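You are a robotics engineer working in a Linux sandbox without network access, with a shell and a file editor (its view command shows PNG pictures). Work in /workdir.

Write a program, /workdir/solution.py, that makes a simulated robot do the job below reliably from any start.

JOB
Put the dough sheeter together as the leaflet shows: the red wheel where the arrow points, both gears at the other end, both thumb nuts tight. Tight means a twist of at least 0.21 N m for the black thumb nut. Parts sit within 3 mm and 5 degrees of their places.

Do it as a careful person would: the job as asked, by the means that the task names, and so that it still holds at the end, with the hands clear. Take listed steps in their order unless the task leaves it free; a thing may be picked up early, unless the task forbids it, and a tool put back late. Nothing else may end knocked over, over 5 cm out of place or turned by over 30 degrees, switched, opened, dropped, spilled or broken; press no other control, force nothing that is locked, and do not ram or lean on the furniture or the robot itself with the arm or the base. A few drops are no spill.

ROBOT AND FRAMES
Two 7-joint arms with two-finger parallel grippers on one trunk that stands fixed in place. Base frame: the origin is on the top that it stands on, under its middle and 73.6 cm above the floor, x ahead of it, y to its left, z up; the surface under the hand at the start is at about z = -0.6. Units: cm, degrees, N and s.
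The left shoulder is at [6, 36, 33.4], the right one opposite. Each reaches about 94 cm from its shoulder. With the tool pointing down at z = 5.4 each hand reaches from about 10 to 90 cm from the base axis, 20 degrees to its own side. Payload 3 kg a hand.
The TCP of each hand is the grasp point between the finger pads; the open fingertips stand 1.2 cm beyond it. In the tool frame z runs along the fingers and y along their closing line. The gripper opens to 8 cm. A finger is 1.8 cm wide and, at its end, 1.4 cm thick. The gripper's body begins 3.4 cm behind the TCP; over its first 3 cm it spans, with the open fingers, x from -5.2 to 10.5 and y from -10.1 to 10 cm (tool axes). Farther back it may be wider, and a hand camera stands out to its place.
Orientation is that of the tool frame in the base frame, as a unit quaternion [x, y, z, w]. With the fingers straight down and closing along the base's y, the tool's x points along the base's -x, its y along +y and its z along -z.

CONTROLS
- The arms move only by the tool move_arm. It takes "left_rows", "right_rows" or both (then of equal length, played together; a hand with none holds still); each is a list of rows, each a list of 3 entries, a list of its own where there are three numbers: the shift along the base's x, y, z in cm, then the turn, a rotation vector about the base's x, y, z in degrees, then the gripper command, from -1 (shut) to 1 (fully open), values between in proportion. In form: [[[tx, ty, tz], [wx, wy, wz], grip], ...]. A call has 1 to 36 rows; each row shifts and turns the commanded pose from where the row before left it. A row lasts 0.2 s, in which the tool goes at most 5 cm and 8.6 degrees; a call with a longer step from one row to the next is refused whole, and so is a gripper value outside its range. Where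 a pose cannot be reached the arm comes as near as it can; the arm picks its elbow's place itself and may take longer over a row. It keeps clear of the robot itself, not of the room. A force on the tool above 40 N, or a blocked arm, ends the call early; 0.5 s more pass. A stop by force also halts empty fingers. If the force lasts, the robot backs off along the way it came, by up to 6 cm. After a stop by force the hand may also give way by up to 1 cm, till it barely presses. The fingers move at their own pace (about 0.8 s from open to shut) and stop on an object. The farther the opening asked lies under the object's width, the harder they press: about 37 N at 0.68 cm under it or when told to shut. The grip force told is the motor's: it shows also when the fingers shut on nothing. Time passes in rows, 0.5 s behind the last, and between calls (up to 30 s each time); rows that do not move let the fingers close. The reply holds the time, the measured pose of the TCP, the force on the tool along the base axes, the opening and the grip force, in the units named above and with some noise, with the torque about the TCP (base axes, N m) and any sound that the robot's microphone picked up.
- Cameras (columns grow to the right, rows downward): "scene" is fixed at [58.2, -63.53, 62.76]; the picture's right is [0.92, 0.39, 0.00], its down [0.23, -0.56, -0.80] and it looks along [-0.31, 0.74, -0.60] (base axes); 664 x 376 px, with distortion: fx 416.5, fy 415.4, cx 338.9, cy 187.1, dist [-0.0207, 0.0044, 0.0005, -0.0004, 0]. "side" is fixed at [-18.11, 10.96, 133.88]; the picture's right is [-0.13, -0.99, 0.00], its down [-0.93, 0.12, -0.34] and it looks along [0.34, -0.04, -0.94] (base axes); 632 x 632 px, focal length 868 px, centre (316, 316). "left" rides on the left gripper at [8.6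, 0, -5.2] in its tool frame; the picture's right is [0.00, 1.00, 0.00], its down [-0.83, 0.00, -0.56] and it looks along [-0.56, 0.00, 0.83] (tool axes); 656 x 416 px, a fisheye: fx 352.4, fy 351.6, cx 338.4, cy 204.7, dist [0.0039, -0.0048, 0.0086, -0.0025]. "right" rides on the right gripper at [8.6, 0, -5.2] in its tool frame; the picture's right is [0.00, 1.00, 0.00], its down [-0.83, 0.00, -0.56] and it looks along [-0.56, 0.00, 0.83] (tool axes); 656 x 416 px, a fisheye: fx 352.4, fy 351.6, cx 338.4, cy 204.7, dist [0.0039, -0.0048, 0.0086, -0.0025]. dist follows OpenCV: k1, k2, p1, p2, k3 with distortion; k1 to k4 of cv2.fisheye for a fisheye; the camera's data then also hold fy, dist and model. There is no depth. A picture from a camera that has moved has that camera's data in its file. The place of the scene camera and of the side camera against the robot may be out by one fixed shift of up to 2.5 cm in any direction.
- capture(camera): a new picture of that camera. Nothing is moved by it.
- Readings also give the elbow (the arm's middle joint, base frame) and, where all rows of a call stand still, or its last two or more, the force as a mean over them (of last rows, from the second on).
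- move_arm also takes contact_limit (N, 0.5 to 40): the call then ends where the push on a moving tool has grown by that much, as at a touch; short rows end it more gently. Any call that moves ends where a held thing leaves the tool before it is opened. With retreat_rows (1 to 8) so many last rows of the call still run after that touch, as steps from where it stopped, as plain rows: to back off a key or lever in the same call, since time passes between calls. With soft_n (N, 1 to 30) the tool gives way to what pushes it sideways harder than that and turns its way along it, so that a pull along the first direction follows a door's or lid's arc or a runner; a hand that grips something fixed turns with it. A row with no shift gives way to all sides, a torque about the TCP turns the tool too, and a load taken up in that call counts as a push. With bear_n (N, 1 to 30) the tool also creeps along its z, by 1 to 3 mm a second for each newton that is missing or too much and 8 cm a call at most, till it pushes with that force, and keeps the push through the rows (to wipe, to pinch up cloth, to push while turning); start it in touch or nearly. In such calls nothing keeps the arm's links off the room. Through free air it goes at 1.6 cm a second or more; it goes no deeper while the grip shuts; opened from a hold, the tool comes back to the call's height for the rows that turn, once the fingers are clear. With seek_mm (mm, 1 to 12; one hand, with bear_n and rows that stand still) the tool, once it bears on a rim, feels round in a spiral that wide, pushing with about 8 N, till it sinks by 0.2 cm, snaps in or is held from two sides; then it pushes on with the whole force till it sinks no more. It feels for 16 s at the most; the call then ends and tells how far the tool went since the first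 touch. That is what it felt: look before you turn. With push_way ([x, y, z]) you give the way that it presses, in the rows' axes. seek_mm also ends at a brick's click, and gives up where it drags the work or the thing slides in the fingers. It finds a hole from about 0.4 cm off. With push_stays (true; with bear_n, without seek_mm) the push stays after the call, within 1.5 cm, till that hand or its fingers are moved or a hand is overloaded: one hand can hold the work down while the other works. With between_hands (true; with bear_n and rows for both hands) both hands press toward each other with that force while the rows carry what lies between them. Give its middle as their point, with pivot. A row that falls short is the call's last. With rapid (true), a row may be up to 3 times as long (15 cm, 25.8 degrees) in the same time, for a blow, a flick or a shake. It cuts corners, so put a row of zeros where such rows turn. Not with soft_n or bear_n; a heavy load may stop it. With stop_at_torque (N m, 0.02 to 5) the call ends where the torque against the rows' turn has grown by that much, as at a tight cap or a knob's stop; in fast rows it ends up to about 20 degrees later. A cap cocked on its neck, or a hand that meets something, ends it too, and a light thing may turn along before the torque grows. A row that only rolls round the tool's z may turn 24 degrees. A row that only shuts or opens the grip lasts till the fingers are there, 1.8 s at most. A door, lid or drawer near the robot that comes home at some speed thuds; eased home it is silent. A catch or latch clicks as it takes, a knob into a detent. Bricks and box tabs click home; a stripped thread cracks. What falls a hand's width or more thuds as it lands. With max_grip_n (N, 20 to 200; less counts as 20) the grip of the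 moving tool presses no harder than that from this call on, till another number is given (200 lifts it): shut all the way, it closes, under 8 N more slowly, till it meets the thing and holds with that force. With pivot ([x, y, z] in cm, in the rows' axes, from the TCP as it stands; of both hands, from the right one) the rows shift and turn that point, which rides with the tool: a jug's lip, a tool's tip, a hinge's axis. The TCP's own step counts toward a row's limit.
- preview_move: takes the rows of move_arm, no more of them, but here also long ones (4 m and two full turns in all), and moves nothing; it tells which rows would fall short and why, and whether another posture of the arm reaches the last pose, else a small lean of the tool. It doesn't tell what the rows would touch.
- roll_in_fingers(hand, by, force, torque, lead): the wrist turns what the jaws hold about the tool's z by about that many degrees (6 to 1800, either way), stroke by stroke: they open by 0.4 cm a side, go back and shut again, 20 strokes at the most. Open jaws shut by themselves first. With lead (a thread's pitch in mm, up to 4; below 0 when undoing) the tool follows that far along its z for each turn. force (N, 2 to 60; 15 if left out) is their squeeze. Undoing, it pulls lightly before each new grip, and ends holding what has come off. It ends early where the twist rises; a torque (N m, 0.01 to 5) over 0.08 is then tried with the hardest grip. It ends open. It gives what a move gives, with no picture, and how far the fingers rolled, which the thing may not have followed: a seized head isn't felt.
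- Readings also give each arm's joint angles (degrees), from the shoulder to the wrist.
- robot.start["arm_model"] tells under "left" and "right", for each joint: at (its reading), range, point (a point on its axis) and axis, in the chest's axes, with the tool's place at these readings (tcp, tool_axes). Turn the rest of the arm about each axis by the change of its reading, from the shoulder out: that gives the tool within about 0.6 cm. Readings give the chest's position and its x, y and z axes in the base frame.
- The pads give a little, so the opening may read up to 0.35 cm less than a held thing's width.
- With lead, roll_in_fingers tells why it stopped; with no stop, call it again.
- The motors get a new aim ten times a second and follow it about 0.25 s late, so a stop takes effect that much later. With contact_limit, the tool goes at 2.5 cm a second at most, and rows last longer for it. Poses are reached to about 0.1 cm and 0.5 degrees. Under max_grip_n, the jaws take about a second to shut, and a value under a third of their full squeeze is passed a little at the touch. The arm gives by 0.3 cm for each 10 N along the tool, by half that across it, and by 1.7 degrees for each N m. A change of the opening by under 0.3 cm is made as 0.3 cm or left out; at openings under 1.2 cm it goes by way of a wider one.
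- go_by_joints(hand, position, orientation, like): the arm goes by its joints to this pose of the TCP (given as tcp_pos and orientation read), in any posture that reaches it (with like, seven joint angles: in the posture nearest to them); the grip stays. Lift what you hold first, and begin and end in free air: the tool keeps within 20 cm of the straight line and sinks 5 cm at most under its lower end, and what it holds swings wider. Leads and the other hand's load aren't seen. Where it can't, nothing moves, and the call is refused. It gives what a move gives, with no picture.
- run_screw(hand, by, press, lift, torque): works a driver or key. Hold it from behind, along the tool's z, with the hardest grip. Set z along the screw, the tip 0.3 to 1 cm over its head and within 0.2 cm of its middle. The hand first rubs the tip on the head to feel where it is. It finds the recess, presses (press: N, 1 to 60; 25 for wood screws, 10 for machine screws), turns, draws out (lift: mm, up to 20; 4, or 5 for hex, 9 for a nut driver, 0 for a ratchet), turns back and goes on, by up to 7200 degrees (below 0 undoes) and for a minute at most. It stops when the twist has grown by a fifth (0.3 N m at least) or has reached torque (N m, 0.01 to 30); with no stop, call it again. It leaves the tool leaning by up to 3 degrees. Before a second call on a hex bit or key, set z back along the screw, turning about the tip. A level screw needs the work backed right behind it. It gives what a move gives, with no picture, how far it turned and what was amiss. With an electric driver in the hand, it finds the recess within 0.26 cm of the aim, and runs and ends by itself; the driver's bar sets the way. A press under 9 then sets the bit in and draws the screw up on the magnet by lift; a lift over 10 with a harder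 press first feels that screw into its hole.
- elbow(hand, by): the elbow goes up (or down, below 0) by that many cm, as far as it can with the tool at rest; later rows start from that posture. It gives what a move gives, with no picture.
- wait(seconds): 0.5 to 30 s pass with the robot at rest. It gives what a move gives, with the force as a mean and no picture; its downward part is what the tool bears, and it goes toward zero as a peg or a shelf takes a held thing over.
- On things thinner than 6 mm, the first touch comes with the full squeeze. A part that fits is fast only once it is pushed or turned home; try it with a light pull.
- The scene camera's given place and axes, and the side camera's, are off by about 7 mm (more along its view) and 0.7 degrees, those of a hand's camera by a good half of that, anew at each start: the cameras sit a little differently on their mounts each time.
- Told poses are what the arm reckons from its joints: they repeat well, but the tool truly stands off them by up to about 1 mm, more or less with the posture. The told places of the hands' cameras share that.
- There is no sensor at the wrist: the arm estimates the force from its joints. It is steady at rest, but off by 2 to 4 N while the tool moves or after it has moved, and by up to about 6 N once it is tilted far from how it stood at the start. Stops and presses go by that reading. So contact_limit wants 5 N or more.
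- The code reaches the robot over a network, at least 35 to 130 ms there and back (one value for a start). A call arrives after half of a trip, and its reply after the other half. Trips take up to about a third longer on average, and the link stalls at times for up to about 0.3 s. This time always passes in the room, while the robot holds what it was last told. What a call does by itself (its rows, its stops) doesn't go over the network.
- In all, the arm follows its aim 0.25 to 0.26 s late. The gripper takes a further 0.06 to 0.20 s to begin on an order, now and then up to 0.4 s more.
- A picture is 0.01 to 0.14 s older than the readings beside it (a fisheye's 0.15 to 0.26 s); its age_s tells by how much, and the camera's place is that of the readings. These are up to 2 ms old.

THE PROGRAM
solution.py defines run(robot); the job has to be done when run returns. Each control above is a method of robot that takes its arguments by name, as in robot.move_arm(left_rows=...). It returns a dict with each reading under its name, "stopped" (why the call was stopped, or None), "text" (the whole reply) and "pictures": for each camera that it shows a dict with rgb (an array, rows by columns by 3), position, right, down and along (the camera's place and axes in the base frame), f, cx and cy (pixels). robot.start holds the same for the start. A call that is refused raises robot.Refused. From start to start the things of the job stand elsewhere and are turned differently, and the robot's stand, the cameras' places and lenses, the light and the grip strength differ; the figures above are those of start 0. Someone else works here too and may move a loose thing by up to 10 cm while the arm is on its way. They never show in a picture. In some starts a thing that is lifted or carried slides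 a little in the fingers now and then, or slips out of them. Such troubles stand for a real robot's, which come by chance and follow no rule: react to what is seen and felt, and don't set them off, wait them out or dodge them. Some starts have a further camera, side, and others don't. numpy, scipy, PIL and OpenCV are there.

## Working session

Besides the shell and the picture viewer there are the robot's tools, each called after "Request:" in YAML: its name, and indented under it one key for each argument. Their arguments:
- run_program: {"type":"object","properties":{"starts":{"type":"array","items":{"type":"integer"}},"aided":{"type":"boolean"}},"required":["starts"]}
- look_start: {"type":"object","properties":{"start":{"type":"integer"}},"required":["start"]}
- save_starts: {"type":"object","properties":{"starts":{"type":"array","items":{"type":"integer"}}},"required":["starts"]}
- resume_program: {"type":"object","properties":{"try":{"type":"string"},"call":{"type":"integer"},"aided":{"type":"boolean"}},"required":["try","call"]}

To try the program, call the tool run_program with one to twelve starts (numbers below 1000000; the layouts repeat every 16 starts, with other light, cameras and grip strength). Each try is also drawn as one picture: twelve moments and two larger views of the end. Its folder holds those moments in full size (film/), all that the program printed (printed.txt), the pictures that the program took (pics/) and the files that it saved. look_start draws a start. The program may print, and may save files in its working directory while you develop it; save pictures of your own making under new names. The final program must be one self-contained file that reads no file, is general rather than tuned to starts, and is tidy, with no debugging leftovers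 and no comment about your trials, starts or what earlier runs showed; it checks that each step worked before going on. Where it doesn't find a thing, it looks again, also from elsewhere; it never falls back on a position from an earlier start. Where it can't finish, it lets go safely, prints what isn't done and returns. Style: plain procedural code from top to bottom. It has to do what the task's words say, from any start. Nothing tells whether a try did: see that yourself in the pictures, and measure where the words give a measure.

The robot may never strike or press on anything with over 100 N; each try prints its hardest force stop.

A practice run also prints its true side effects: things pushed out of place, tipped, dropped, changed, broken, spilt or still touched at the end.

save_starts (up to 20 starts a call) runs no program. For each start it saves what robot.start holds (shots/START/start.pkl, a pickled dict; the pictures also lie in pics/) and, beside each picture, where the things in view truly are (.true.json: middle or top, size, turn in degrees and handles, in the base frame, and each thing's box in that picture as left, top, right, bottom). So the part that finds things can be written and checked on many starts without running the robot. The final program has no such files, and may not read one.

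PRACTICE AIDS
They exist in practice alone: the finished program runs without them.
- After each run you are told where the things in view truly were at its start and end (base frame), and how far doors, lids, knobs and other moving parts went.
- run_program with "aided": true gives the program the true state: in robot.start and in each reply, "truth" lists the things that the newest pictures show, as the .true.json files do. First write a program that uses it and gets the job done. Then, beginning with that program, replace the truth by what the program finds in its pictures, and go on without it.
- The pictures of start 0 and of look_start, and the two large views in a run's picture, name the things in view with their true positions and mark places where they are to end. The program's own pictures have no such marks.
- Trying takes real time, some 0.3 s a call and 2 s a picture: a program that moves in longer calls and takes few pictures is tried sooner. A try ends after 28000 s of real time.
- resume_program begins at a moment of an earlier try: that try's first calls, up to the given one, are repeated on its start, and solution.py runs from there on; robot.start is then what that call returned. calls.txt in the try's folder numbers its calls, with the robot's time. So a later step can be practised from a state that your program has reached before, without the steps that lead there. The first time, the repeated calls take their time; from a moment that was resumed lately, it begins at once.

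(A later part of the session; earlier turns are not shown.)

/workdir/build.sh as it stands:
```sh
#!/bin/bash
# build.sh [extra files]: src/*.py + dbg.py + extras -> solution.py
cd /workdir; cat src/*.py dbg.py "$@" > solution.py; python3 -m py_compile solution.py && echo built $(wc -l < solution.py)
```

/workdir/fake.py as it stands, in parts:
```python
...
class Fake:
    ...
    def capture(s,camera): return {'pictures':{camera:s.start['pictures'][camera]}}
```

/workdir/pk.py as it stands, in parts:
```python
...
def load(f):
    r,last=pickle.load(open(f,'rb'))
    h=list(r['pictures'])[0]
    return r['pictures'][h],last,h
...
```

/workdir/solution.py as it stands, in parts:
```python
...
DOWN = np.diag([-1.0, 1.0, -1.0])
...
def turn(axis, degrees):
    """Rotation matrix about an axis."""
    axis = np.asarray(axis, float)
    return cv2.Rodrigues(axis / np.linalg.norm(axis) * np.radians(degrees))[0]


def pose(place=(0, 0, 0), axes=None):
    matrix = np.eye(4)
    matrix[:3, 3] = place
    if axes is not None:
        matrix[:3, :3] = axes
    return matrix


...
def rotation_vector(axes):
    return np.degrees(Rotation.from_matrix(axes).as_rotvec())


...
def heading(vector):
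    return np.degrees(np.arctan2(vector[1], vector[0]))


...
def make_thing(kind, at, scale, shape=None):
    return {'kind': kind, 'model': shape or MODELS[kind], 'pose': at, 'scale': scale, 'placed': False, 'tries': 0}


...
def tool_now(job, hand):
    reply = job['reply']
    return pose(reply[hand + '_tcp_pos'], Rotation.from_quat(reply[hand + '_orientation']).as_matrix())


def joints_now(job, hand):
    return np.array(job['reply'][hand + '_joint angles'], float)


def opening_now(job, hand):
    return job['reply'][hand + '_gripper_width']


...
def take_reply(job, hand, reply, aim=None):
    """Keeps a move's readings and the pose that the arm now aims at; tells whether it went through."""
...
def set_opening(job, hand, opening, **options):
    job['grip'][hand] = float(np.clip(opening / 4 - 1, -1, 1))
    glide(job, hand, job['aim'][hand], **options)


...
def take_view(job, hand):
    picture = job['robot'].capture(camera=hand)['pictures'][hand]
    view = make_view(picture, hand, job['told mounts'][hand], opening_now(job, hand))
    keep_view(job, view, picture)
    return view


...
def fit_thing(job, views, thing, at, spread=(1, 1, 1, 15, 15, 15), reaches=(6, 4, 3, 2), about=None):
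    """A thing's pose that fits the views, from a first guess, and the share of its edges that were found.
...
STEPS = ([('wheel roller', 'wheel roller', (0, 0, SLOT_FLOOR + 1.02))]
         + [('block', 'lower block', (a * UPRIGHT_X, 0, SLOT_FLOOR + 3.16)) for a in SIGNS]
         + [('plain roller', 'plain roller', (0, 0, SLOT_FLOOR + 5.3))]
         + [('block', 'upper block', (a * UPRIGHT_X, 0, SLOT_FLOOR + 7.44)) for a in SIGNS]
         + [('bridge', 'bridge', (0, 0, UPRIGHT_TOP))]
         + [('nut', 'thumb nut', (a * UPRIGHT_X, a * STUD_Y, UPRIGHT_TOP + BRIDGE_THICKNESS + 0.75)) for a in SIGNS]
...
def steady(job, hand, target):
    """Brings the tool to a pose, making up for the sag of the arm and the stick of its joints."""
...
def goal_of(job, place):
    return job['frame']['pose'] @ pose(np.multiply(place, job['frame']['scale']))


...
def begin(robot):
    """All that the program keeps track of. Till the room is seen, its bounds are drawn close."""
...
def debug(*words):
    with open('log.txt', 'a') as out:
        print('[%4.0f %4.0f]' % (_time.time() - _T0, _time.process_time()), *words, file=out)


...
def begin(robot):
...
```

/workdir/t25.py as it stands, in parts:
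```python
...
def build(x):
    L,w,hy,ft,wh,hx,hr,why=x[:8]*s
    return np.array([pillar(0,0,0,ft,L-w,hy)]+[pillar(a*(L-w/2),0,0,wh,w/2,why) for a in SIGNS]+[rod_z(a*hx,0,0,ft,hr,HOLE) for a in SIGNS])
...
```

```bash
cd /workdir && cat src/e_motion.py
```

```text
# ---------------------------------------------------------------- clearances

WAY_MARGIN = 2.0
JOINT_WEIGHTS = np.array([1, 1, 1, 1, 0.6, 0.6, 0.3])
PARKED = np.array([0, -25, 0, 110, 0, 80, 0.0])
OPEN_AIR = np.array([34, 0, 36])


def make_thing(kind, at, scale, shape=None):
    return {'kind': kind, 'model': shape or MODELS[kind], 'pose': at, 'scale': scale, 'placed': False, 'tries': 0}


def model_points(shape):
    if 'points' not in shape:
        solids = np.r_[shape['solids'], WHEEL_SWEEP] if shape is MODELS['wheel roller'] else shape['solids']
        shape['points'] = surface_points(solids, shape['spacing'] * 1.2)
    return shape['points']


def thing_points(thing, at=None):
    return apply(thing['pose'] if at is None else at, model_points(thing['model']) * thing['scale'])


def thinned(points, spacing):
    return points[np.unique(np.round(points / spacing), axis=0, return_index=True)[1]]


def group_points(group, spacing):
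    return thinned(np.concatenate([apply(at, surface_points(solids, spacing)) for at, solids in group]), spacing / 2)


def tool_now(job, hand):
    reply = job['reply']
    return pose(reply[hand + '_tcp_pos'], Rotation.from_quat(reply[hand + '_orientation']).as_matrix())


def joints_now(job, hand):
    return np.array(job['reply'][hand + '_joint angles'], float)


def opening_now(job, hand):
    return job['reply'][hand + '_gripper_width']


def held_by(job, hand):
    return job['held'] if job['held'] and job['held']['hand'] == hand else None


def hand_cover(job, hand):
    """Coarse points on a hand and on what it holds, in the tool's axes."""
    points = [job['hand points'], surface_points(finger_solids(opening_now(job, hand)), 2.5)]
    held = held_by(job, hand)
    if held:
        points.append(thinned(thing_points(held['thing'], held['seat']), 1.2))
    return np.concatenate(points)


def lying_things(job, without=()):
    gone = [*without, job['held']['thing']] if job['held'] else without
    return [thing for thing in job['things'] if not any(thing is other for other in gone)]


def surroundings(job, hand, without=()):
    """Points on all that an arm has to keep clear of."""
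    other = OTHER[hand]
    arm = job['arms'][other]
    middles = sphere_middles(arm, *link_motions(arm, joints_now(job, other)[None]))[0]
    ball = unit(surface_points(np.array([box((0, 0, 0), (1, 1, 1))], float), 0.4))
    points = np.concatenate([job['robot points'], apply(tool_now(job, other), hand_cover(job, other)),
                             (middles[:, None] + (arm['radius'][:, None, None] + 0.5) * ball).reshape(-1, 3)]
                            + [thing_points(thing) for thing in lying_things(job, without)])
    return {'points': points, 'tree': cKDTree(points, balanced_tree=False), 'cover': hand_cover(job, hand),
            'arm': job['arms'][hand]}


def wall_room(job, points):
    """How far points are from the table and the walls."""
    return (job['bounds'][:, 3] - points @ job['bounds'][:, :3].T).min(-1)


def arm_room(job, hand, joints, scene, with_hand=True):
    """For rows of joint angles, the least gap to the surroundings and to the arm's own foot."""
    arm = job['arms'][hand]
    turns, shifts = link_motions(arm, joints)
    middles, radii, link = sphere_middles(arm, turns, shifts), arm['radius'], arm['link']
    gaps = np.minimum(scene['tree'].query(middles[:, link > 0], distance_upper_bound=14)[0],
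                      wall_room(job, middles[:, link > 0])) - radii[link > 0]
    tools = tool_poses(arm, turns, shifts)
    cover = scene['cover'] @ tools[:, :3, :3].transpose(0, 2, 1) + tools[:, None, :3, 3]
    room = np.minimum(gaps.min(1), 6)
    for row in range(len(joints)):
        wrist = cdist(middles[row, link >= 4], middles[row, link <= 1]) - radii[link >= 4, None] - radii[link <= 1]
        own = cdist(cover[row], middles[row, link <= 3]) - radii[link <= 3]
        room[row] = min(room[row], wrist.min() + 1, own.min())
    if with_hand:
        gaps = np.minimum(scene['tree'].query(cover, distance_upper_bound=7)[0] - 0.6, wall_room(job, cover))
        room = np.minimum(room, gaps.min(1))
    return room


def make_gauge(group, low, high):
    """A table of the distances to a group of solids, in steps of a millimetre."""
    lines = [np.arange(first, last, 0.1) for first, last in zip(low, high)]
    layers = []
    for x in lines[0]:
        points = np.stack(np.meshgrid(x, lines[1], lines[2], indexing='ij'), -1).reshape(-1, 3)
        layers.append(np.min([inside_distance(solids, apply(inverse(at), points)) for at, solids in group], 0))
    return np.float32(low), np.array(layers, np.float32).reshape([len(line) for line in lines])


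def read_gauge(gauge, x, y, z):
    low, table = gauge
    index = 0
    for values, first, size in zip((x, y, z), low, table.shape):
        index = index * size + np.clip((values - first) * 10 + 0.5, 0, size - 1).astype(np.int32)
    return table.ravel()[index]


def hand_room(job, points, tools, openings):
    """For each tool pose and opening, the least gap between the hand and the points, up to a centimetre."""
    tools, gaps = np.float32(tools), []
    points, halves = np.float32(points).T, np.broadcast_to(np.float32(openings) / 2, len(tools))
    for first in range(0, len(tools), 16):
        part = slice(first, first + 16)
        x, y, z = (tools[part, :3, :3].transpose(0, 2, 1) @ (points - tools[part, :3, 3:])).transpose(1, 0, 2)
        y = np.abs(y)
        row, column = np.nonzero((x > -6.2) & (x < 12) & (y < 11.4) & (z > -20) & (z < 2.2))
        x, y, z = x[row, column], y[row, column], z[row, column]
        least = np.ones(len(halves[part]), np.float32)
        np.minimum.at(least, row, np.minimum(read_gauge(job['body gauge'], x, y, z),
                                             read_gauge(job['finger gauge'], x, y - halves[part][row], z)))
        gaps.append(least)
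    return np.concatenate(gaps)


# ---------------------------------------------------------------- moving

def take_reply(job, hand, reply, aim=None):
    """Keeps a move's readings and the pose that the arm now aims at; tells whether it went through."""
    job['reply'] = reply
    now = tool_now(job, hand)
    aim = now if aim is None else aim
    through = not reply['stopped'] and distance(now, aim) < 0.7 and angle_between(now, aim) < 3
    debug_move(job, hand, through, aim)
    job['aim'][hand] = aim if through else now
    held = held_by(job, hand)
    if held:
        held['thing']['pose'] = now @ held['seat']
        if opening_now(job, hand) < 0.45 * held['opening'] or 'left the tool' in (reply['stopped'] or ''):
            raise InterruptedError('the ' + held['thing']['kind'] + ' slipped out of the fingers')
    return through


def rows_to(job, hand, targets, step=4.0):
    rows, last = [], job['aim'][hand]
    for target in targets:
        for stage in between(last, target, step):
            swing = rotation_vector(stage[:3, :3] @ last[:3, :3].T)
            rows.append([(stage[:3, 3] - last[:3, 3]).tolist(), swing.tolist(), job['grip'][hand]])
            last = stage
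    return rows


def glide(job, hand, *targets, step=4.0, **options):
    """Moves the tool in straight lines; tells whether it got there."""
    rows = rows_to(job, hand, targets, step)
    for first in range(0, len(rows), 36):
        part, aim = rows[first:first + 36], job['aim'][hand]
        for shift, swing, _ in part:
            aim = pose(aim[:3, 3] + shift, nudge(np.r_[shift, swing])[:3, :3] @ aim[:3, :3])
        if not take_reply(job, hand, job['robot'].move_arm(**{hand + '_rows': part}, **options), aim):
            return False
    return True


def set_opening(job, hand, opening, **options):
    job['grip'][hand] = float(np.clip(opening / 4 - 1, -1, 1))
    glide(job, hand, job['aim'][hand], **options)


def follow(arm, joints, targets):
    """The postures that an arm takes along a straight way of its tool, or None."""
    way = []
    for target in targets:
        joints, reached = solve_joints(arm, [joints], target, 8)
        joints = joints[0]
        if not reached[0] or limit_room(arm, joints) < 1:
            return None
        way.append(joints)
    return np.array(way)


def tool_at(arm, joints):
    return tool_poses(arm, *link_motions(arm, np.array([joints], float)))[0]


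def apart(first, second):
    """How far postures are from each other."""
    return (np.abs(second - first) * JOINT_WEIGHTS).max(-1)


def step_out(job, arm, joints, whim):
    """A posture with the tool a step higher and nearer to the open air; whim lets it stray from that."""
    at, chance = tool_at(arm, joints), job['chance']
    way = unit(Z * (at[2, 3] < OPEN_AIR[2]) + whim * (unit(OPEN_AIR - at[:3, 3]) + chance.normal(0, 0.8, 3)))
    swing = np.degrees(np.cross(Z, at[:3, 2])) * chance.uniform(0, 0.6) + Z * chance.normal(0, 20)
    target = pose(at[:3, 3] + way * (6 + whim * chance.uniform(-3, 6)), nudge(np.r_[0, 0, 0, whim * swing])[:3, :3] @ at[:3, :3])
    joints = solve_joints(arm, [joints + whim * chance.normal(0, 5, 7)], target, 8)[0][0]
    return np.clip(joints, *(arm['range'] + (4, -4)).T)


def find_route(job, hand, goal, scene):
    """Postures between which an arm can go straight in its joints to a goal, or None.

    Branches grow out from both ends till two can be joined. Near a cramped end less room will do.
    """
    ends = np.array([joints_now(job, hand), goal])
    rooms = arm_room(job, hand, ends, scene)

    def is_clear(first, second):
        way = np.linspace(first, second, 2 + int(apart(first, second) / 2))
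        need = np.minimum(WAY_MARGIN, (rooms + 0.06 * apart(way[:, None], ends)).min(1)) - 0.2
        return all((arm_room(job, hand, way[part::4], scene) >= need[part::4]).all() for part in range(min(4, len(way))))

    trees, route = [[[end]] for end in ends], list(ends) if is_clear(*ends) else None
    for attempt in range(0 if route else 240):
        own, others = trees[attempt % 2], trees[1 - attempt % 2]
        branch = own[-1] if attempt < 8 else own[int(len(own) * np.sqrt(job['chance'].random()))]
        tip = step_out(job, job['arms'][hand], branch[-1], float(attempt >= 8))
        if is_clear(branch[-1], tip):
            own.append(branch + [tip])
            nearest = sorted(others, key=lambda other: apart(other[-1], tip) - 12 * len(other))[:2]
            route = next((own[-1] + other[::-1] for other in nearest if is_clear(tip, other[-1])), None)
            if route:
                route = route[::-1] if attempt % 2 else route
                break
    for index in range(len(route or ())):
        while index + 2 < len(route) and is_clear(route[index], route[index + 2]):
            del route[index + 1]
    return route


def hop(job, hand, first, second):
    """Goes from one posture to the next. A long or refused way is taken in halves, a short refused one in rows."""
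    target = tool_at(job['arms'][hand], second)
    if apart(first, second) < 60:
        try:
            return take_reply(job, hand, job['robot'].go_by_joints(
                hand=hand, position=target[:3, 3].tolist(), like=second.tolist(),
                orientation=Rotation.from_matrix(target[:3, :3]).as_quat().tolist()), target)
        except job['robot'].Refused:
            debug('refused', hand, first, second, _sys.exc_info()[1])
            if apart(first, second) < 6:
                return glide(job, hand, target, step=2)
    return hop(job, hand, first, (first + second) / 2) and hop(job, hand, (first + second) / 2, second)


def travel(job, hand, goal, scene):
    """Takes an arm through free air to a posture; tells whether it got there."""
    route = find_route(job, hand, goal, scene)
    debug_route(job, hand, goal, route)
    return bool(route) and all(hop(job, hand, *pair) for pair in zip(route, route[1:]))


def park(job, hand):
    if np.abs(joints_now(job, hand) - PARKED).max() < 12:
        return True
    return any(travel(job, hand, PARKED, surroundings(job, hand)) for _ in range(2))


def take_turn(job, hand):
    """Only one arm works at a time; the other waits high above its own side."""
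    if not park(job, OTHER[hand]):
        raise RuntimeError('the ' + OTHER[hand] + ' arm finds no way out')


def posture_cost(arm, joints, near):
    """A posture is handy if it is near, plain, and far from the joints' ends and from a straight wrist."""
    return ((np.abs(joints - near) * JOINT_WEIGHTS).sum(-1) * 0.3 + np.abs(joints[..., [2, 4]]).sum(-1) * 0.3
            + np.maximum(0, 15 - limit_room(arm, joints)) * 4 + np.maximum(0, 20 - joints[..., 5]))


def clear_postures(job, hand, targets, scene, margin, with_hand=True, count=3):
    """The handiest postures with room that put the tool at one of the targets, with the target's index."""
    arm = job['arms'][hand]
    joints, which = postures(arm, targets)
    cost = posture_cost(arm, joints, joints_now(job, hand))
    usable = (limit_room(arm, joints) > 3) & (np.abs(joints[:, 0]) < 125) & (np.abs(joints[:, 1] - 7) < 69)
    order = np.argsort(np.where(usable, cost, np.inf))[:usable.sum()]
    found = []
    for first in range(0, len(order), 12):
        part = order[first:first + 12]
        room = arm_room(job, hand, joints[part], scene, with_hand)
        found += [(cost[row] + 12 * max(0, 4 - gap), row) for row, gap in zip(part, room) if gap > margin]
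        if len(found) >= count:
            break
    return [(joints[row], which[row]) for _, row in sorted(found)[:count]]


# ---------------------------------------------------------------- looking

def take_view(job, hand):
    picture = job['robot'].capture(camera=hand)['pictures'][hand]
    view = make_view(picture, hand, job['told mounts'][hand], opening_now(job, hand))
    keep_view(job, view, picture)
    return view


def camera_of(job, view):
    return view['tool'] @ job['mounts'][view['hand']]


def look_from(job, hand, eye, target, scene, steepest=70):
    """Takes a picture of a target from a place, if the arm can get its camera there."""
    along = unit(np.asarray(target, float) - eye)
    right = unit(np.cross(along, Z + 0.001 * X))
    straight = pose(eye, np.c_[right, np.cross(along, right), along])
    targets = np.array([straight @ pose(axes=turn(Z, roll)) @ inverse(job['mounts'][hand]) for roll in range(0, 360, 30)])
    covers = scene['cover'][::3] @ targets[:, :3, :3].transpose(0, 2, 1) + targets[:, None, :3, 3]
    room = np.minimum(scene['tree'].query(covers, distance_upper_bound=4)[0], wall_room(job, covers)).min(1)
    targets = targets[(room > WAY_MARGIN) & (targets[:, 2, 2] < -np.cos(np.radians(steepest)))]
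    if len(targets):
        for joints, _ in clear_postures(job, hand, targets, scene, WAY_MARGIN, count=2):
            if travel(job, hand, joints, scene):
                return take_view(job, hand)
    return None
```

```bash
cd /workdir && cat x_nut2.py x_nut3.py | cut -c1-260; ls runs | head -60 | tr '\n' ' '; grep -h "rolled\|twists" runs/026_*/log.txt runs/021_*/log.txt | sed 's/the twist at the wrist rose to the torque asked for/TQ/; s/^\[[^]]*\]//' | grep -v "rolled 720.0 None" | cut -c1-150
```

```text
def run(robot):
    job = resumed(robot)
    hand = job['held']['hand']
    goal = goal_of(job, STEPS[7][2])
    seat = job['held']['seat']
    thing = job['held']['thing']
    job['held'] = None
    job['reply'] = robot.wait(seconds=0.5)
    job['aim'][hand] = tool_now(job, hand)
    def show(tag):
        r = job['reply']
        now = tool_now(job, hand)
        debug(tag, 'nut over goal', (now @ seat)[:3, 3] - goal[:3, 3], 'F', r[hand + '_wrist_force'], 'M', r[hand + '_moment'], 'w', r[hand + '_gripper_width'], 'j', r[hand + '_joint angles'], 'stop', r['stopped'], 't', r['clock'])
        debug({k: v for k, v in job['reply'].items() if not k.startswith(('left_', 'right_', 'chest', 'truth')) and k != 'text'})
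        debug(r['text'].split('chest axes')[-1])
        view = take_view(job, hand)
        at, share = fit_thing(job, [view], thing, pose((now @ seat)[:3, 3]), (0.05, 0.05, 0.3, 0.3, 0.3, 0.01))
        debug('seen', round(share, 2), at[:3, 3] - goal[:3, 3])
        debug([t for t in robot.capture(camera=hand).get('truth', []) if 'nut' in t['name']])
    show('start')
    for k in range(2):
        job['reply'] = robot.roll_in_fingers(hand=hand, by=720, force=15, torque=0.35, lead=1.5)
        show('rolled')
    job['reply'] = robot.roll_in_fingers(hand=hand, by=720, force=15, torque=0.35, lead=1.5)
    show('rolled')


def run(robot):
    job = resumed(robot)
    hand = job['held']['hand']
    job['held'] = None
    job['reply'] = robot.wait(seconds=0.5)
    job['aim'][hand] = tool_now(job, hand)
    first = tool_now(job, hand)
    def show(tag, look):
        r = job['reply']
        now = tool_now(job, hand)
        debug(tag, 'turned', rotation_vector(now[:3, :3] @ first[:3, :3].T), 'M', r[hand + '_moment'], 'w', r[hand + '_gripper_width'], r[hand + '_grasp_force'], 'stop', r['stopped'], r['text'].split('chest axes')[-1][60:],
              [t['yaw'] for t in robot.capture(camera=hand).get('truth', []) if 'nut' in t['name'] and t['centre'][2] > 10] if look else '')
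    show('start', 1)
    def roll(by, grip):
        job['reply'] = robot.move_arm(**{hand + '_rows': [[[0, 0, 0], [0, 0, by / 2], grip]] * 2})
    roll(4, 0.12); show('free back', 0)
    roll(-4, 0.12); show('free on', 0)
    roll(0, -1); show('shut', 1)
    for k in range(12):
        roll(-1, -1); show('step', k % 2)
    for k in range(14):
        roll(-3, -1); show('step', 1)
    for k in range(14):
        roll(2, -1); show('undo', k % 2)
002_start0 003_start0 004_start0 006_start0 007_start0 007_start1 007_start10 007_start11 007_start2 007_start3 007_start4 007_start5 007_start6 007_start7 007_start8 007_start9 008_start12 008_start13 008_start14 008_start15 009_start3 010_start3 011_start3 012_start3 013_start3 014_start3 015_start3 016_start3 017_start3 018_start1 018_start2 018_start5 018_start6 019_start2 020_start0 020_start1 020_start10 020_start11 020_start12 020_start13 020_start14 020_start15 020_start4 020_start7 020_start8 020_start9 021_start0 021_start1 021_start11 021_start13 021_start14 021_start15 021_start2 021_start3 021_start4 021_start7 022_start13 023_start4 024_start4 025_start4  rolled 426.0 TQ v138 0 0.5 [-0.06  0.04 -0.04] [ 25.8  15.3  31.7 133.8 -14.1  34.6 -36.9]
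 twists -0.16 [ 0.32  0.25  0.37  0.32  0.12  0.1   0.18  0.12  0.12  0.09 -0.04  0.15  0.13  0.02 -0.07  0.06  0.19  0.51  0.53]
 rolled 331.0 it turns too hard, or the strokes slip, at about 0.34 N m v150 0 0.5 [-0.11 -0.17 -0.01] [   6.1   19.1   46.6  133.3  -24.    36.  -149
 twists 0.03 [ 0.33  0.37  0.35  0.11  0.03  0.1   0.2   0.23 -0.02  0.05  0.17  0.18  0.37  0.36  0.03  0.37]
 rolled 481.0 TQ v223 0.08 0.49 [0.01 0.01 0.  ] [ 27.2  11.3  32.1 136.6 -10.1  33.8 -32.4]
 twists 0.18 [ 0.26  0.16  0.19  0.02  0.13  0.06 -0.11 -0.04 -0.1  -0.22 -0.01  0.17  0.22  0.22  0.21  0.14  0.05  0.2   0.06 -0.08  0.02  0.06 -0.0
 rolled 1.0 TQ v224 0.0 0.53 [0.05 0.   0.02] [ 34.7  10.6  24.9 136.6  -8.1  33.9  25.6]
 twists 0.08 [0.25 0.23 0.16 0.25 0.23 0.24 0.22 0.2  0.22 0.21 0.09 0.15 0.41 0.5  0.38]
 rolled 480.0 TQ v241 0.0 0.56 [-0.03  0.05 -0.04] [ 25.6  -3.5  20.  154.3   2.9  28.9 -32.9]
 twists 0.1 [0.44 0.34 0.25 0.32 0.21 0.21 0.05 0.05 0.21 0.11 0.13 0.18 0.1  0.05 0.35 0.5  0.45]
 twists 0.07 [ 0.3   0.28  0.22  0.15  0.22  0.09  0.17  0.16  0.02  0.07  0.07 -0.15  0.08  0.12  0.15  0.31  0.32  0.07  0.28  0.33  0.31  0.21  0.2
 rolled 604.0 TQ v130 0 0.59 [-0.07  0.06 -0.  ] [ 29.5  24.   28.7 119.2 -16.6  40.5 -51.4]
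 twists -0.11 [0.44 0.44 0.4 ]
 rolled 319.0 TQ v100 0.03 0.62 [-0.01 -0.05  0.03] [  53.7   17.1    6.9  126.3   -4.4   36.7 -106. ]
 twists 0.04 [0.32 0.33 0.22 0.21 0.12 0.2  0.18 0.22 0.29 0.15 0.18 0.14 0.23 0.27 0.42 0.23 0.29 0.14 0.23 0.24 0.23 0.17 0.05 0.12]
 rolled 341.0 TQ v117 0.04 0.57 [-0.01  0.02  0.02] [ 24.8   6.9  22.2 142.4  -5.   31.2  -4.3]
 twists 0.17 [ 0.27  0.18  0.22  0.14  0.17  0.18 -0.09 -0.17 -0.06 -0.06 -0.05 -0.03 -0.1   0.09  0.2   0.24  0.11  0.23  0.21  0.13  0.12 -0.03  0.0
 rolled 1.0 TQ v118 0.02 0.62 [0.02 0.01 0.01] [ 30.    6.7  17.1 142.3  -4.   31.3  58. ]
 twists 0.06 [ 0.2   0.22  0.14  0.22  0.12  0.11  0.01  0.09  0.24  0.21  0.48  0.31  0.32  0.23  0.23  0.14  0.19  0.07  0.3   0.22  0.19  0.2   0.2
 rolled 532.0 TQ v120 0.07 0.56 [-0.08 -0.02  0.08] [ 34.7  25.5  27.6 115.4 -17.1  42.7 -16.5]
 twists 0.06 [0.6  0.53 0.54]
 rolled 653.0 TQ v132 0.08 0.55 [0.13 0.08 0.06] [-23.9  15.6  68.8 141.5 -25.8  35.3  56.3]
 twists -0.06 [0.32 0.44 0.43 0.48]
 rolled 252.0 TQ v119 0.08 0.42 [0.09 0.08 0.03] [ 28.9  16.8  33.  129.5 -15.7  37.5 -35.8]
 twists -0.02 [0.37 0.65 0.66]
 rolled 224.0 TQ v131 0.03 0.49 [-0.05  0.07 -0.  ] [ 26.6  -1.1  22.8 151.7   1.9  29.  -57.6]
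 twists -0.13 [0.64 0.42 0.7 ]
 rolled 439.0 TQ v187 0.23 0.61 [0.01 0.02 0.23] [ 25.8  25.1  41.8 121.4 -25.8  42.7 -75.7]
 twists 0.06 [0.63 0.55 0.67]
 rolled 265.0 TQ v199 0.14 0.57 [0.03 0.05 0.25] [ 21.6   7.1  31.6 142.   -7.7  32.1 -63.2]
 rolled 215.0 TQ v200 0.18 0.61 [-0.01  0.11  0.23] [ 18.4   7.1  34.6 142.3  -7.9  31.8 -88.5]
 twists 0.05 [0.41 0.27 0.44 0.35 0.42]
 rolled 351.0 None v177 0.25 0.54 [ 0.06 -0.    0.27] [ 59.8 -33.1 -46.6 173.7 -41.   37.   -9.1]
 rolled 342.0 None v178 0.15 0.52 [ 0.06 -0.07  0.11] [ 57.6 -31.3 -43.1 173.6 -37.2  36.3 -20.6]
 rolled 105.0 TQ v179 0.07 0.51 [0.06 0.   0.09] [ 47.6 -28.1 -30.  174.7 -25.7  32.8  37. ]
 twists 0.17 [ 0.29  0.34  0.33  0.18  0.37  0.33  0.22  0.23  0.22  0.33  0.16  0.09  0.08 -0.17 -0.04  0.15 -0.32  0.1   0.11  0.46  0.43]
 rolled 135.0 TQ v192 0.12 0.53 [-0.05 -0.02  0.08] [  30.2   -5.    14.   154.8    2.1   29.9 -102. ]
 twists -0.01 [0.47 0.52 0.58]
 twists 0.0 [-0.04  0.03  0.    0.01  0.12  0.07  0.11  0.12  0.07  0.07  0.07  0.1   0.08  0.04  0.04  0.02  0.13  0.09  0.06  0.06  0.05  0.06  0.07
 rolled 123.0 TQ v114 0 0.49 [-0.03  0.1  -0.05] [ 31.1   8.5  24.1 141.1  -6.7  31.3  23.6]
 twists 0.06 [ 0.43  0.22  0.27  0.18  0.32  0.26  0.24  0.15  0.15  0.14  0.15  0.15 -0.01  0.28  0.38  0.38]
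 rolled 394.0 None v127 0 0.57 [ 0.03  0.01 -0.09] [ 21.   -1.2  18.5 153.7   1.5  27.3 -58. ]
 twists -0.09 [0.43 0.39 0.42]
 rolled 390.0 the force on the tool passed its limit at 50 N (the readings are from after the stop); the commanded pose is now the measured one v122 0
 twists 0.09 [ 0.    0.09  0.07  0.14  0.11  0.14  0.35  0.06 -0.05 -0.24 -0.18  0.09  0.17  0.33  0.    0.01  0.07  0.02  0.14 -0.11  0.04  0.01 -0.0
 rolled 395.0 TQ v123 0 0.48 [ 0.03  0.01 -0.02] [ 26.   -2.1  22.5 154.1   1.6  28.  -16.9]
 twists 0.01 [0.3  0.52 0.66 0.55]
 rolled 484.0 None v140 0 0.53 [ 0.06 -0.03 -0.06] [ 19.8   0.   20.2 151.8   1.7  27.9 -24.1]
 twists 0.21 [0.24 0.32 0.35 0.43 0.31 0.58 0.37]
 rolled 637.0 TQ v115 0 0.51 [0.03 0.08 0.02] [ 22.   12.7  37.1 136.3 -13.8  34.3 -67.6]
 twists -0.02 [0.54 0.41 0.36]
 rolled 687.0 TQ v136 0 0.59 [ 0.05  0.05 -0.05] [ 25.   -2.8  20.4 154.5   2.6  27.7 -28.1]
 twists 0.01 [ 0.27  0.36  0.29  0.35  0.19  0.27  0.19  0.11  0.14  0.09  0.15  0.08 -0.02 -0.26 -0.17  0.25  0.22  0.44  0.35  0.31  0.26  0.18  0.0
 rolled 214.0 TQ v127 0 0.52 [ 0.05  0.07 -0.04] [ 23.3   2.3  27.1 148.5  -1.8  29.5 -72.6]
 twists 0.28 [ 0.44  0.4   0.13  0.    0.15  0.03 -0.11  0.1   0.21  0.03 -0.15 -0.11  0.01 -0.02  0.06  0.23  0.17  0.13 -0.07 -0.01 -0.22 -0.22 -0.1
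 rolled 308.0 None v128 0 0.5 [ 0.04  0.02 -0.03] [ 28.7   2.2  22.  148.4  -2.   29.5 114.2]
 twists 0.04 [0.37 0.26 0.23 0.18 0.19 0.07 0.1  0.33 0.4  0.54]
 rolled 213.0 TQ v140 0 0.56 [ 0.09 -0.11 -0.08] [  3.6  -9.3  31.9 161.   10.8  27.3  32.4]
 twists 0.13 [ 0.39  0.13  0.18  0.09  0.23  0.08  0.25  0.16  0.21  0.2   0.18 -0.04  0.01  0.27  0.49  0.29  0.32  0.44]
 rolled 275.0 TQ v119 0 0.5 [ 0.06  0.03 -0.05] [ 29.8  14.4  27.7 132.1 -11.3  35.5 -10.6]
 twists -0.02 [0.34 0.49 0.23 0.27 0.57 0.41]
 rolled 320.0 TQ v136 0 0.55 [ 0.05 -0.01 -0.02] [   5.1   18.    47.   132.5  -21.7   37.2 -121.2]
 twists 0.08 [0.41 0.24 0.38 0.34 0.58]
 rolled 461.0 TQ v115 0 0.48 [-0.    0.07 -0.06] [ 30.4  14.6  27.2 134.1 -12.2  33.7  -8.1]
 twists -0.2 [0.46 0.56 0.57]
 twists -0.11 [0.28 0.41 0.52 0.4 ]
 rolled 677.0 TQ v105 0.03 0.6 [ 0.01  0.03 -0.04] [  33.7   31.    34.3  111.2  -24.    45.  -101.3]
 twists -0.08 [0.7  0.65 0.58]
 rolled 673.0 TQ v129 0.02 0.57 [-0.16  0.01  0.03] [ 24.9  -1.5  19.8 153.2   1.9  28.  -57.6]
 twists -0.03 [0.32 0.4  0.23 0.34 0.37 0.38]
 rolled 429.0 TQ v110 0 0.61 [-0.05  0.02  0.03] [  11.8   25.2   52.   125.8  -30.4   42.5 -137.7]
 twists -0.04 [0.52 0.47 0.37]
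 rolled 547.0 TQ v122 0.04 0.52 [-0.02  0.    0.05] [  12.3    7.2   39.1  141.4   -7.6   33.2 -156.3]
 twists -0.01 [0.25 0.5  0.65 0.77]
 rolled 606.0 TQ v125 0.01 0.52 [ 0.05 -0.07  0.07] [ 27.2   2.3  24.9 148.1  -2.4  29.4  21.2]
 twists -0.13 [0.48 0.44 0.53]
 twists -0.11 [0.2  0.18 0.15 0.35 0.43 0.47 0.53]
 rolled 680.0 TQ v105 0 0.5 [ 0.04  0.09 -0.01] [ 35.2  12.5  23.4 133.6  -8.4  35.1  27.7]
 twists 0.13 [0.4  0.19 0.46 0.38]
 rolled 583.0 TQ v117 0.01 0.46 [-0.01 -0.02  0.01] [ 23.6  -0.7  20.6 150.7  -0.5  30.2 -59.5]
 twists 0.16 [0.39 0.34 0.56 0.55]
 rolled 446.0 TQ v122 0 0.43 [ 0.05 -0.05  0.  ] [ 25.1  -2.4  23.6 154.6   0.5  27.3  20.1]
 twists 0.1 [0.25 0.47 0.49 0.59]
 twists -0.04 [0.08 0.08 0.11 0.1  0.11 0.09 0.07 0.13 0.12 0.07 0.15 0.2  0.12 0.14 0.13 0.11 0.11 0.15 0.21 0.23 0.13 0.2  0.12 0.11]
 rolled 380.0 the force on the tool passed its limit at 40 N (the readings are from after the stop); the commanded pose is now the measured one v106 0
 rolled 370.0 TQ v108 0 0.49 [-0.04  0.13  0.05] [ 42.9  12.1  20.3 134.9  -7.3  33.9  66.8]
 twists 0.07 [0.37 0.43 0.41]
 rolled 652.0 TQ v126 0.06 0.49 [-0.05 -0.01  0.02] [ 25.1   0.1  24.  150.9  -0.8  29.3 -61.2]
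 twists 0.1 [0.36 0.36 0.3  0.33 0.27 0.22 0.21 0.09 0.17 0.1  0.06 0.   0.   0.16 0.29 0.4  0.4  0.31 0.26 0.24 0.33 0.17 0.13 0.14]
```

```bash
cd /workdir && cat rs.py; sed -n 436,452p runs/026_start4/calls.txt; cat ed.py
```

```text
"""rs.py run mark [extra.py]: builds solution.py to resume at a checkpoint; prints the call number."""
import sys,pickle,glob,base64,zlib,subprocess,re
r=sys.argv[1]; d=glob.glob('/workdir/runs/%s*'%r)[0]
j=pickle.load(open('%s/c%02d.pkl'%(d,int(sys.argv[2])),'rb'))
for t in j['things']: t['model']={k:v for k,v in t['model'].items() if k in('solids','spacing')}
for t in j['things']:
    import numpy as np
    if t['model']['solids'].shape[1]==8: t['model']['solids']=np.c_[t['model']['solids'],np.zeros(len(t['model']['solids']))]
clock=j['reply']['clock']
calls=[l.split() for l in open(d+'/calls.txt') if re.match(r'\d+ [\d.]+ s wait',l)]
c=min(calls,key=lambda c:abs(float(c[1])-clock))
open('/workdir/v/resume.py','w').write('\n\nimport base64 as _b, zlib as _z\nRESUME = _z.decompress(_b.b64decode(%r))\n'%base64.b64encode(zlib.compress(pickle.dumps(j))))
subprocess.run(['/workdir/build.sh','v/resume.py']+sys.argv[3:])
print('try',d.split('/')[-1],'call',c[0],'clock',clock,c[1])
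436 808.3 s move_arm
437 809.0 s move_arm
438 861.5 s roll_in_fingers
439 861.5 s capture
440 862.5 s move_arm
441 863.2 s move_arm
442 915.4 s roll_in_fingers
443 915.4 s capture
444 916.4 s move_arm
445 917.2 s move_arm
446 917.9 s move_arm
447 950.5 s roll_in_fingers
448 950.5 s capture
449 951.8 s move_arm
450 952.8 s move_arm
451 954.1 s move_arm
452 954.9 s move_arm
import sys
def sub(f,a,b):
    p='/workdir/src/'+f if not f.startswith('/') else f; s=open(p).read()
    assert s.count(a)==1,(f,s.count(a),a[:60]); open(p,'w').write(s.replace(a,b))
def func(f,name,new):
    """replaces a top-level function"""
    import re
    p='/workdir/src/'+f; s=open(p).read()
    m=re.search(r'^def %s\(.*?(?=\n\n\n|\Z)'%name,s,re.S|re.M); assert m,name
    tail='\n' if m.end()==len(s) else ''
    if new.strip(): s=s[:m.start()]+new.strip('\n')+tail+s[m.end():]
    else: s=s[:m.start()]+s[m.end()+3:]
    open(p,'w').write(s)
```

```bash
cd /workdir && cat > rv.py <<'E'
"""rv.py run viewno [extra.py]: builds solution.py with the state saved at a view."""
import sys,pickle,glob,base64,zlib,subprocess
d=glob.glob('/workdir/runs/%s*'%sys.argv[1])[0]
j=pickle.load(open('%s/s%03d.pkl'%(d,int(sys.argv[2])),'rb'))
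for t in j['things']: t['model']={k:v for k,v in t['model'].items() if k in('solids','spacing')}
open('/workdir/v/resume.py','w').write('\n\nimport base64 as _b, zlib as _z\nRESUME = _z.decompress(_b.b64decode(%r))\n'%base64.b64encode(zlib.compress(pickle.dumps(j))))
subprocess.run(['/workdir/build.sh','v/resume.py']+sys.argv[3:]); print(j['reply']['clock'])
E
cat > x_nut4.py <<'E'


def run(robot):
    job = begin(robot)
    hand = 'left'
    goal = goal_of(job, STEPS[7][2])
    job['reply'] = robot.wait(seconds=0.5)
    place = goal[:3, 3] + Z * 1.03

    def trial(tag, off=(0, 0, 0), **kw):
        set_opening(job, hand, 3.9)
        steady(job, hand, pose(place + off, turn(Z, heading(-job['aim'][hand][:3, 0])) @ DOWN))
        before, t0 = tool_now(job, hand), job['reply']['clock']
        take_reply(job, hand, robot.roll_in_fingers(hand=hand, **kw))
        job['grip'][hand] = opening_now(job, hand) / 4 - 1
        r, now = job['reply'], tool_now(job, hand)
        view = take_view(job, hand)
        at, share = fit_thing(job, [view], make_thing('nut', goal, job['frame']['scale']), goal, (0.05, 0.05, 0.3, 0.3, 0.3, 0.01))
        debug(tag, kw, 'took', round(r['clock'] - t0), 'drift', now[:3, 3] - before[:3, 3], rotation_vector(now[:3, :3] @ before[:3, :3].T), 'w', opening_now(job, hand), joints_now(job, hand), view['name'])
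        debug('    ', r['stopped'], '|', r['text'].split('chest axes')[-1][50:].replace('\n', ' '), [(t['centre'], t['yaw']) for t in robot.capture(camera=hand).get('truth', []) if 'nut' in t['name'] and t['centre'][2] > 10])
    trial('a', by=360, force=15, lead=1.25)
    trial('b', by=360, force=15, lead=1.25)
    trial('c', by=360, force=15, lead=1.25, torque=0.08)
    trial('d', by=720, force=15, lead=1.25, torque=0.36)
    trial('e', by=720, force=15, lead=1.25, torque=0.36)
    trial('f', by=360, force=30, lead=1.25)
    trial('g', by=360, force=15, lead=1.25, torque=0.2)
    trial('h', by=720, force=15, lead=1.25, torque=0.6)
E
python3 rv.py 026_start4 121 x_nut4.py
```

```text
built 2567
915.4
```

Request:
resume_program:
  try: "026_start4"
  call: 443
  aided: true

```text
start 4: the program ran to its end; ended at 1140 s after 52 calls; force stops 0; side effects: none; picture: runs/027_start4/film.png
truly, at the start (base frame, cm): wheel roller middle [32.7, -41.1, 2.2], turned 149.0 degrees; plain roller middle [36.7, -24.9, 4.2], turned -58.0 degrees; brass block middle [29.1, 6.5, 1.2], turned 15.0 degrees; brass block middle [15.1, 3.0, 0.4], turned 5.0 degrees; brass block middle [45.8, 12.1, 0.4], turned -26.0 degrees; brass block middle [35.6, -0.7, 1.2], turned 168.0 degrees; green bridge middle [37.6, 25.2, 2.4], turned -85.0 degrees; white feed plate middle [47.6, 27.6, 0.5], turned 98.0 degrees; white feed plate middle [59.4, -29.9, 0.5], turned -42.0 degrees; black thumb nut middle [12.3, 24.7, 0.1], turned 15.0 degrees; black thumb nut middle [19.2, -8.8, 0.1], turned -115.0 degrees; leaflet middle [63.0, 0.7, 12.2], turned -84.0 degrees; roller rest middle [33.2, -27.9, 1.8], turned -58.0 degrees
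truly, at the end (base frame, cm): wheel roller middle [36.2, -2.9, 4.7], turned -85.0 degrees; plain roller middle [36.0, -0.8, 8.9], turned -85.0 degrees; brass block middle [35.4, 5.6, 11.0], turned -85.0 degrees; brass block middle [36.6, -8.6, 6.8], turned 95.0 degrees; brass block middle [35.4, 5.6, 6.8], turned 95.0 degrees; brass block middle [36.6, -8.6, 11.0], turned 95.0 degrees; green bridge middle [36.1, -1.5, 13.5], turned -85.0 degrees; white feed plate middle [47.6, 27.6, 0.5], turned 98.0 degrees; white feed plate middle [59.4, -29.9, 0.5], turned -42.0 degrees; black thumb nut middle [12.3, 24.7, 0.1], turned 15.0 degrees; black thumb nut middle [33.4, 5.4, 13.7], turned 32.0 degrees; sheeter parts board middle [31.3, 24.7, 0.2], turned -85.0 degrees; leaflet middle [63.0, 0.7, 12.2], turned -84.0 degrees; roller rest middle [33.2, -27.9, 1.8], turned -58.0 degrees
```

```bash
cd /workdir && cat runs/027_start4/log.txt | grep -v "  ! " | cut -c1-420
```

```text
[ 630    3] a {'by': 360, 'force': 15, 'lead': 1.25} took 29 drift [-0.02  0.   -0.19] [ 0.13  0.1  -0.11] w 4.48 [  30.4   -1.9   18.1  154.4    1.    27.4 -150.5] v122
[ 631    3]      None | 0]] fingers rolled: 360.0 strokes: 3 [([33.4, 5.4, 13.7], 94.0)]
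[ 670    3] b {'by': 360, 'force': 15, 'lead': 1.25} took 39 drift [ 0.07  0.   -0.05] [   0.25    0.15 -132.76] w 4.51 [ 22.8  -2.3  25.7 154.3   1.9  27.7  76.1] v123
[ 671    3]      it turns too hard, or the strokes slip, at about 0.59 N m | 0]] fingers rolled: 72.0 strokes: 5 stopped: it turns too hard, or the strokes slip, at about 0.59 N m [([33.4, 5.4, 13.7], 44.0)]
[ 688    3] c {'by': 360, 'force': 15, 'lead': 1.25, 'torque': 0.08} took 12 drift [-0.01  0.02  0.  ] [0.11 0.03 0.47] w 4.44 [ 22.9  -2.3  25.7 154.3   2.8  27.9  75.7] v124
[ 688    3]      the twist at the wrist rose to the torque asked for | 0]] fingers rolled: 0.0 strokes: 2 stopped: the twist at the wrist rose to the torque asked for [([33.4, 5.4, 13.7], 44.0)]
[ 704    3] d {'by': 720, 'force': 15, 'lead': 1.25, 'torque': 0.36} took 12 drift [-0.04 -0.02 -0.01] [-0.03  0.11 -3.06] w 4.44 [ 23.   -2.3  25.6 154.3   2.8  27.9  72.7] v125
[ 705    4]      the twist at the wrist rose to the torque asked for | 0]] fingers rolled: 1.0 strokes: 2 stopped: the twist at the wrist rose to the torque asked for [([33.4, 5.4, 13.7], 44.0)]
[ 752    4] e {'by': 720, 'force': 15, 'lead': 1.25, 'torque': 0.36} took 44 drift [ 0.06 -0.02 -0.06] [   0.01    0.32 -152.6 ] w 4.4 [ 27.6  -2.2  20.9 154.2   1.4  27.9 -78.7] v126
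[ 753    4]      the twist at the wrist rose to the torque asked for | 0]] fingers rolled: 392.0 strokes: 6 stopped: the twist at the wrist rose to the torque asked for [([33.4, 5.4, 13.7], 41.0)]
[ 777    4] f {'by': 360, 'force': 30, 'lead': 1.25} took 20 drift [ 0.02  0.01 -0.04] [-0.46  0.41 -5.59] w 4.4 [ 27.9  -2.2  20.6 154.3   2.7  27.7 -85.6] v127
[ 778    4]      it turns too hard, or the strokes slip, at about 0.66 N m | 0]] fingers rolled: 7.0 strokes: 3 stopped: it turns too hard, or the strokes slip, at about 0.66 N m [([33.4, 5.4, 13.7], 33.0)]
[ 793    4] g {'by': 360, 'force': 15, 'lead': 1.25, 'torque': 0.2} took 12 drift [ 0.05 -0.09  0.01] [ 0.    0.   -0.77] w 4.44 [ 27.9  -2.2  20.8 154.3   1.6  27.8 -85.1] v128
[ 794    4]      the twist at the wrist rose to the torque asked for | 0]] fingers rolled: 0.0 strokes: 2 stopped: the twist at the wrist rose to the torque asked for [([33.4, 5.4, 13.7], 33.0)]
[ 827    4] h {'by': 720, 'force': 15, 'lead': 1.25, 'torque': 0.6} took 30 drift [ 0.2  -0.06  0.01] [ -0.05   0.11 -70.02] w 4.37 [  29.9   -2.    18.4  153.9    1.5   28.1 -155.3] v129
[ 827    4]      the twist at the wrist rose to the torque asked for | 0]] fingers rolled: 250.0 strokes: 4 stopped: the twist at the wrist rose to the torque asked for [([33.4, 5.4, 13.7], 32.0)]
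```

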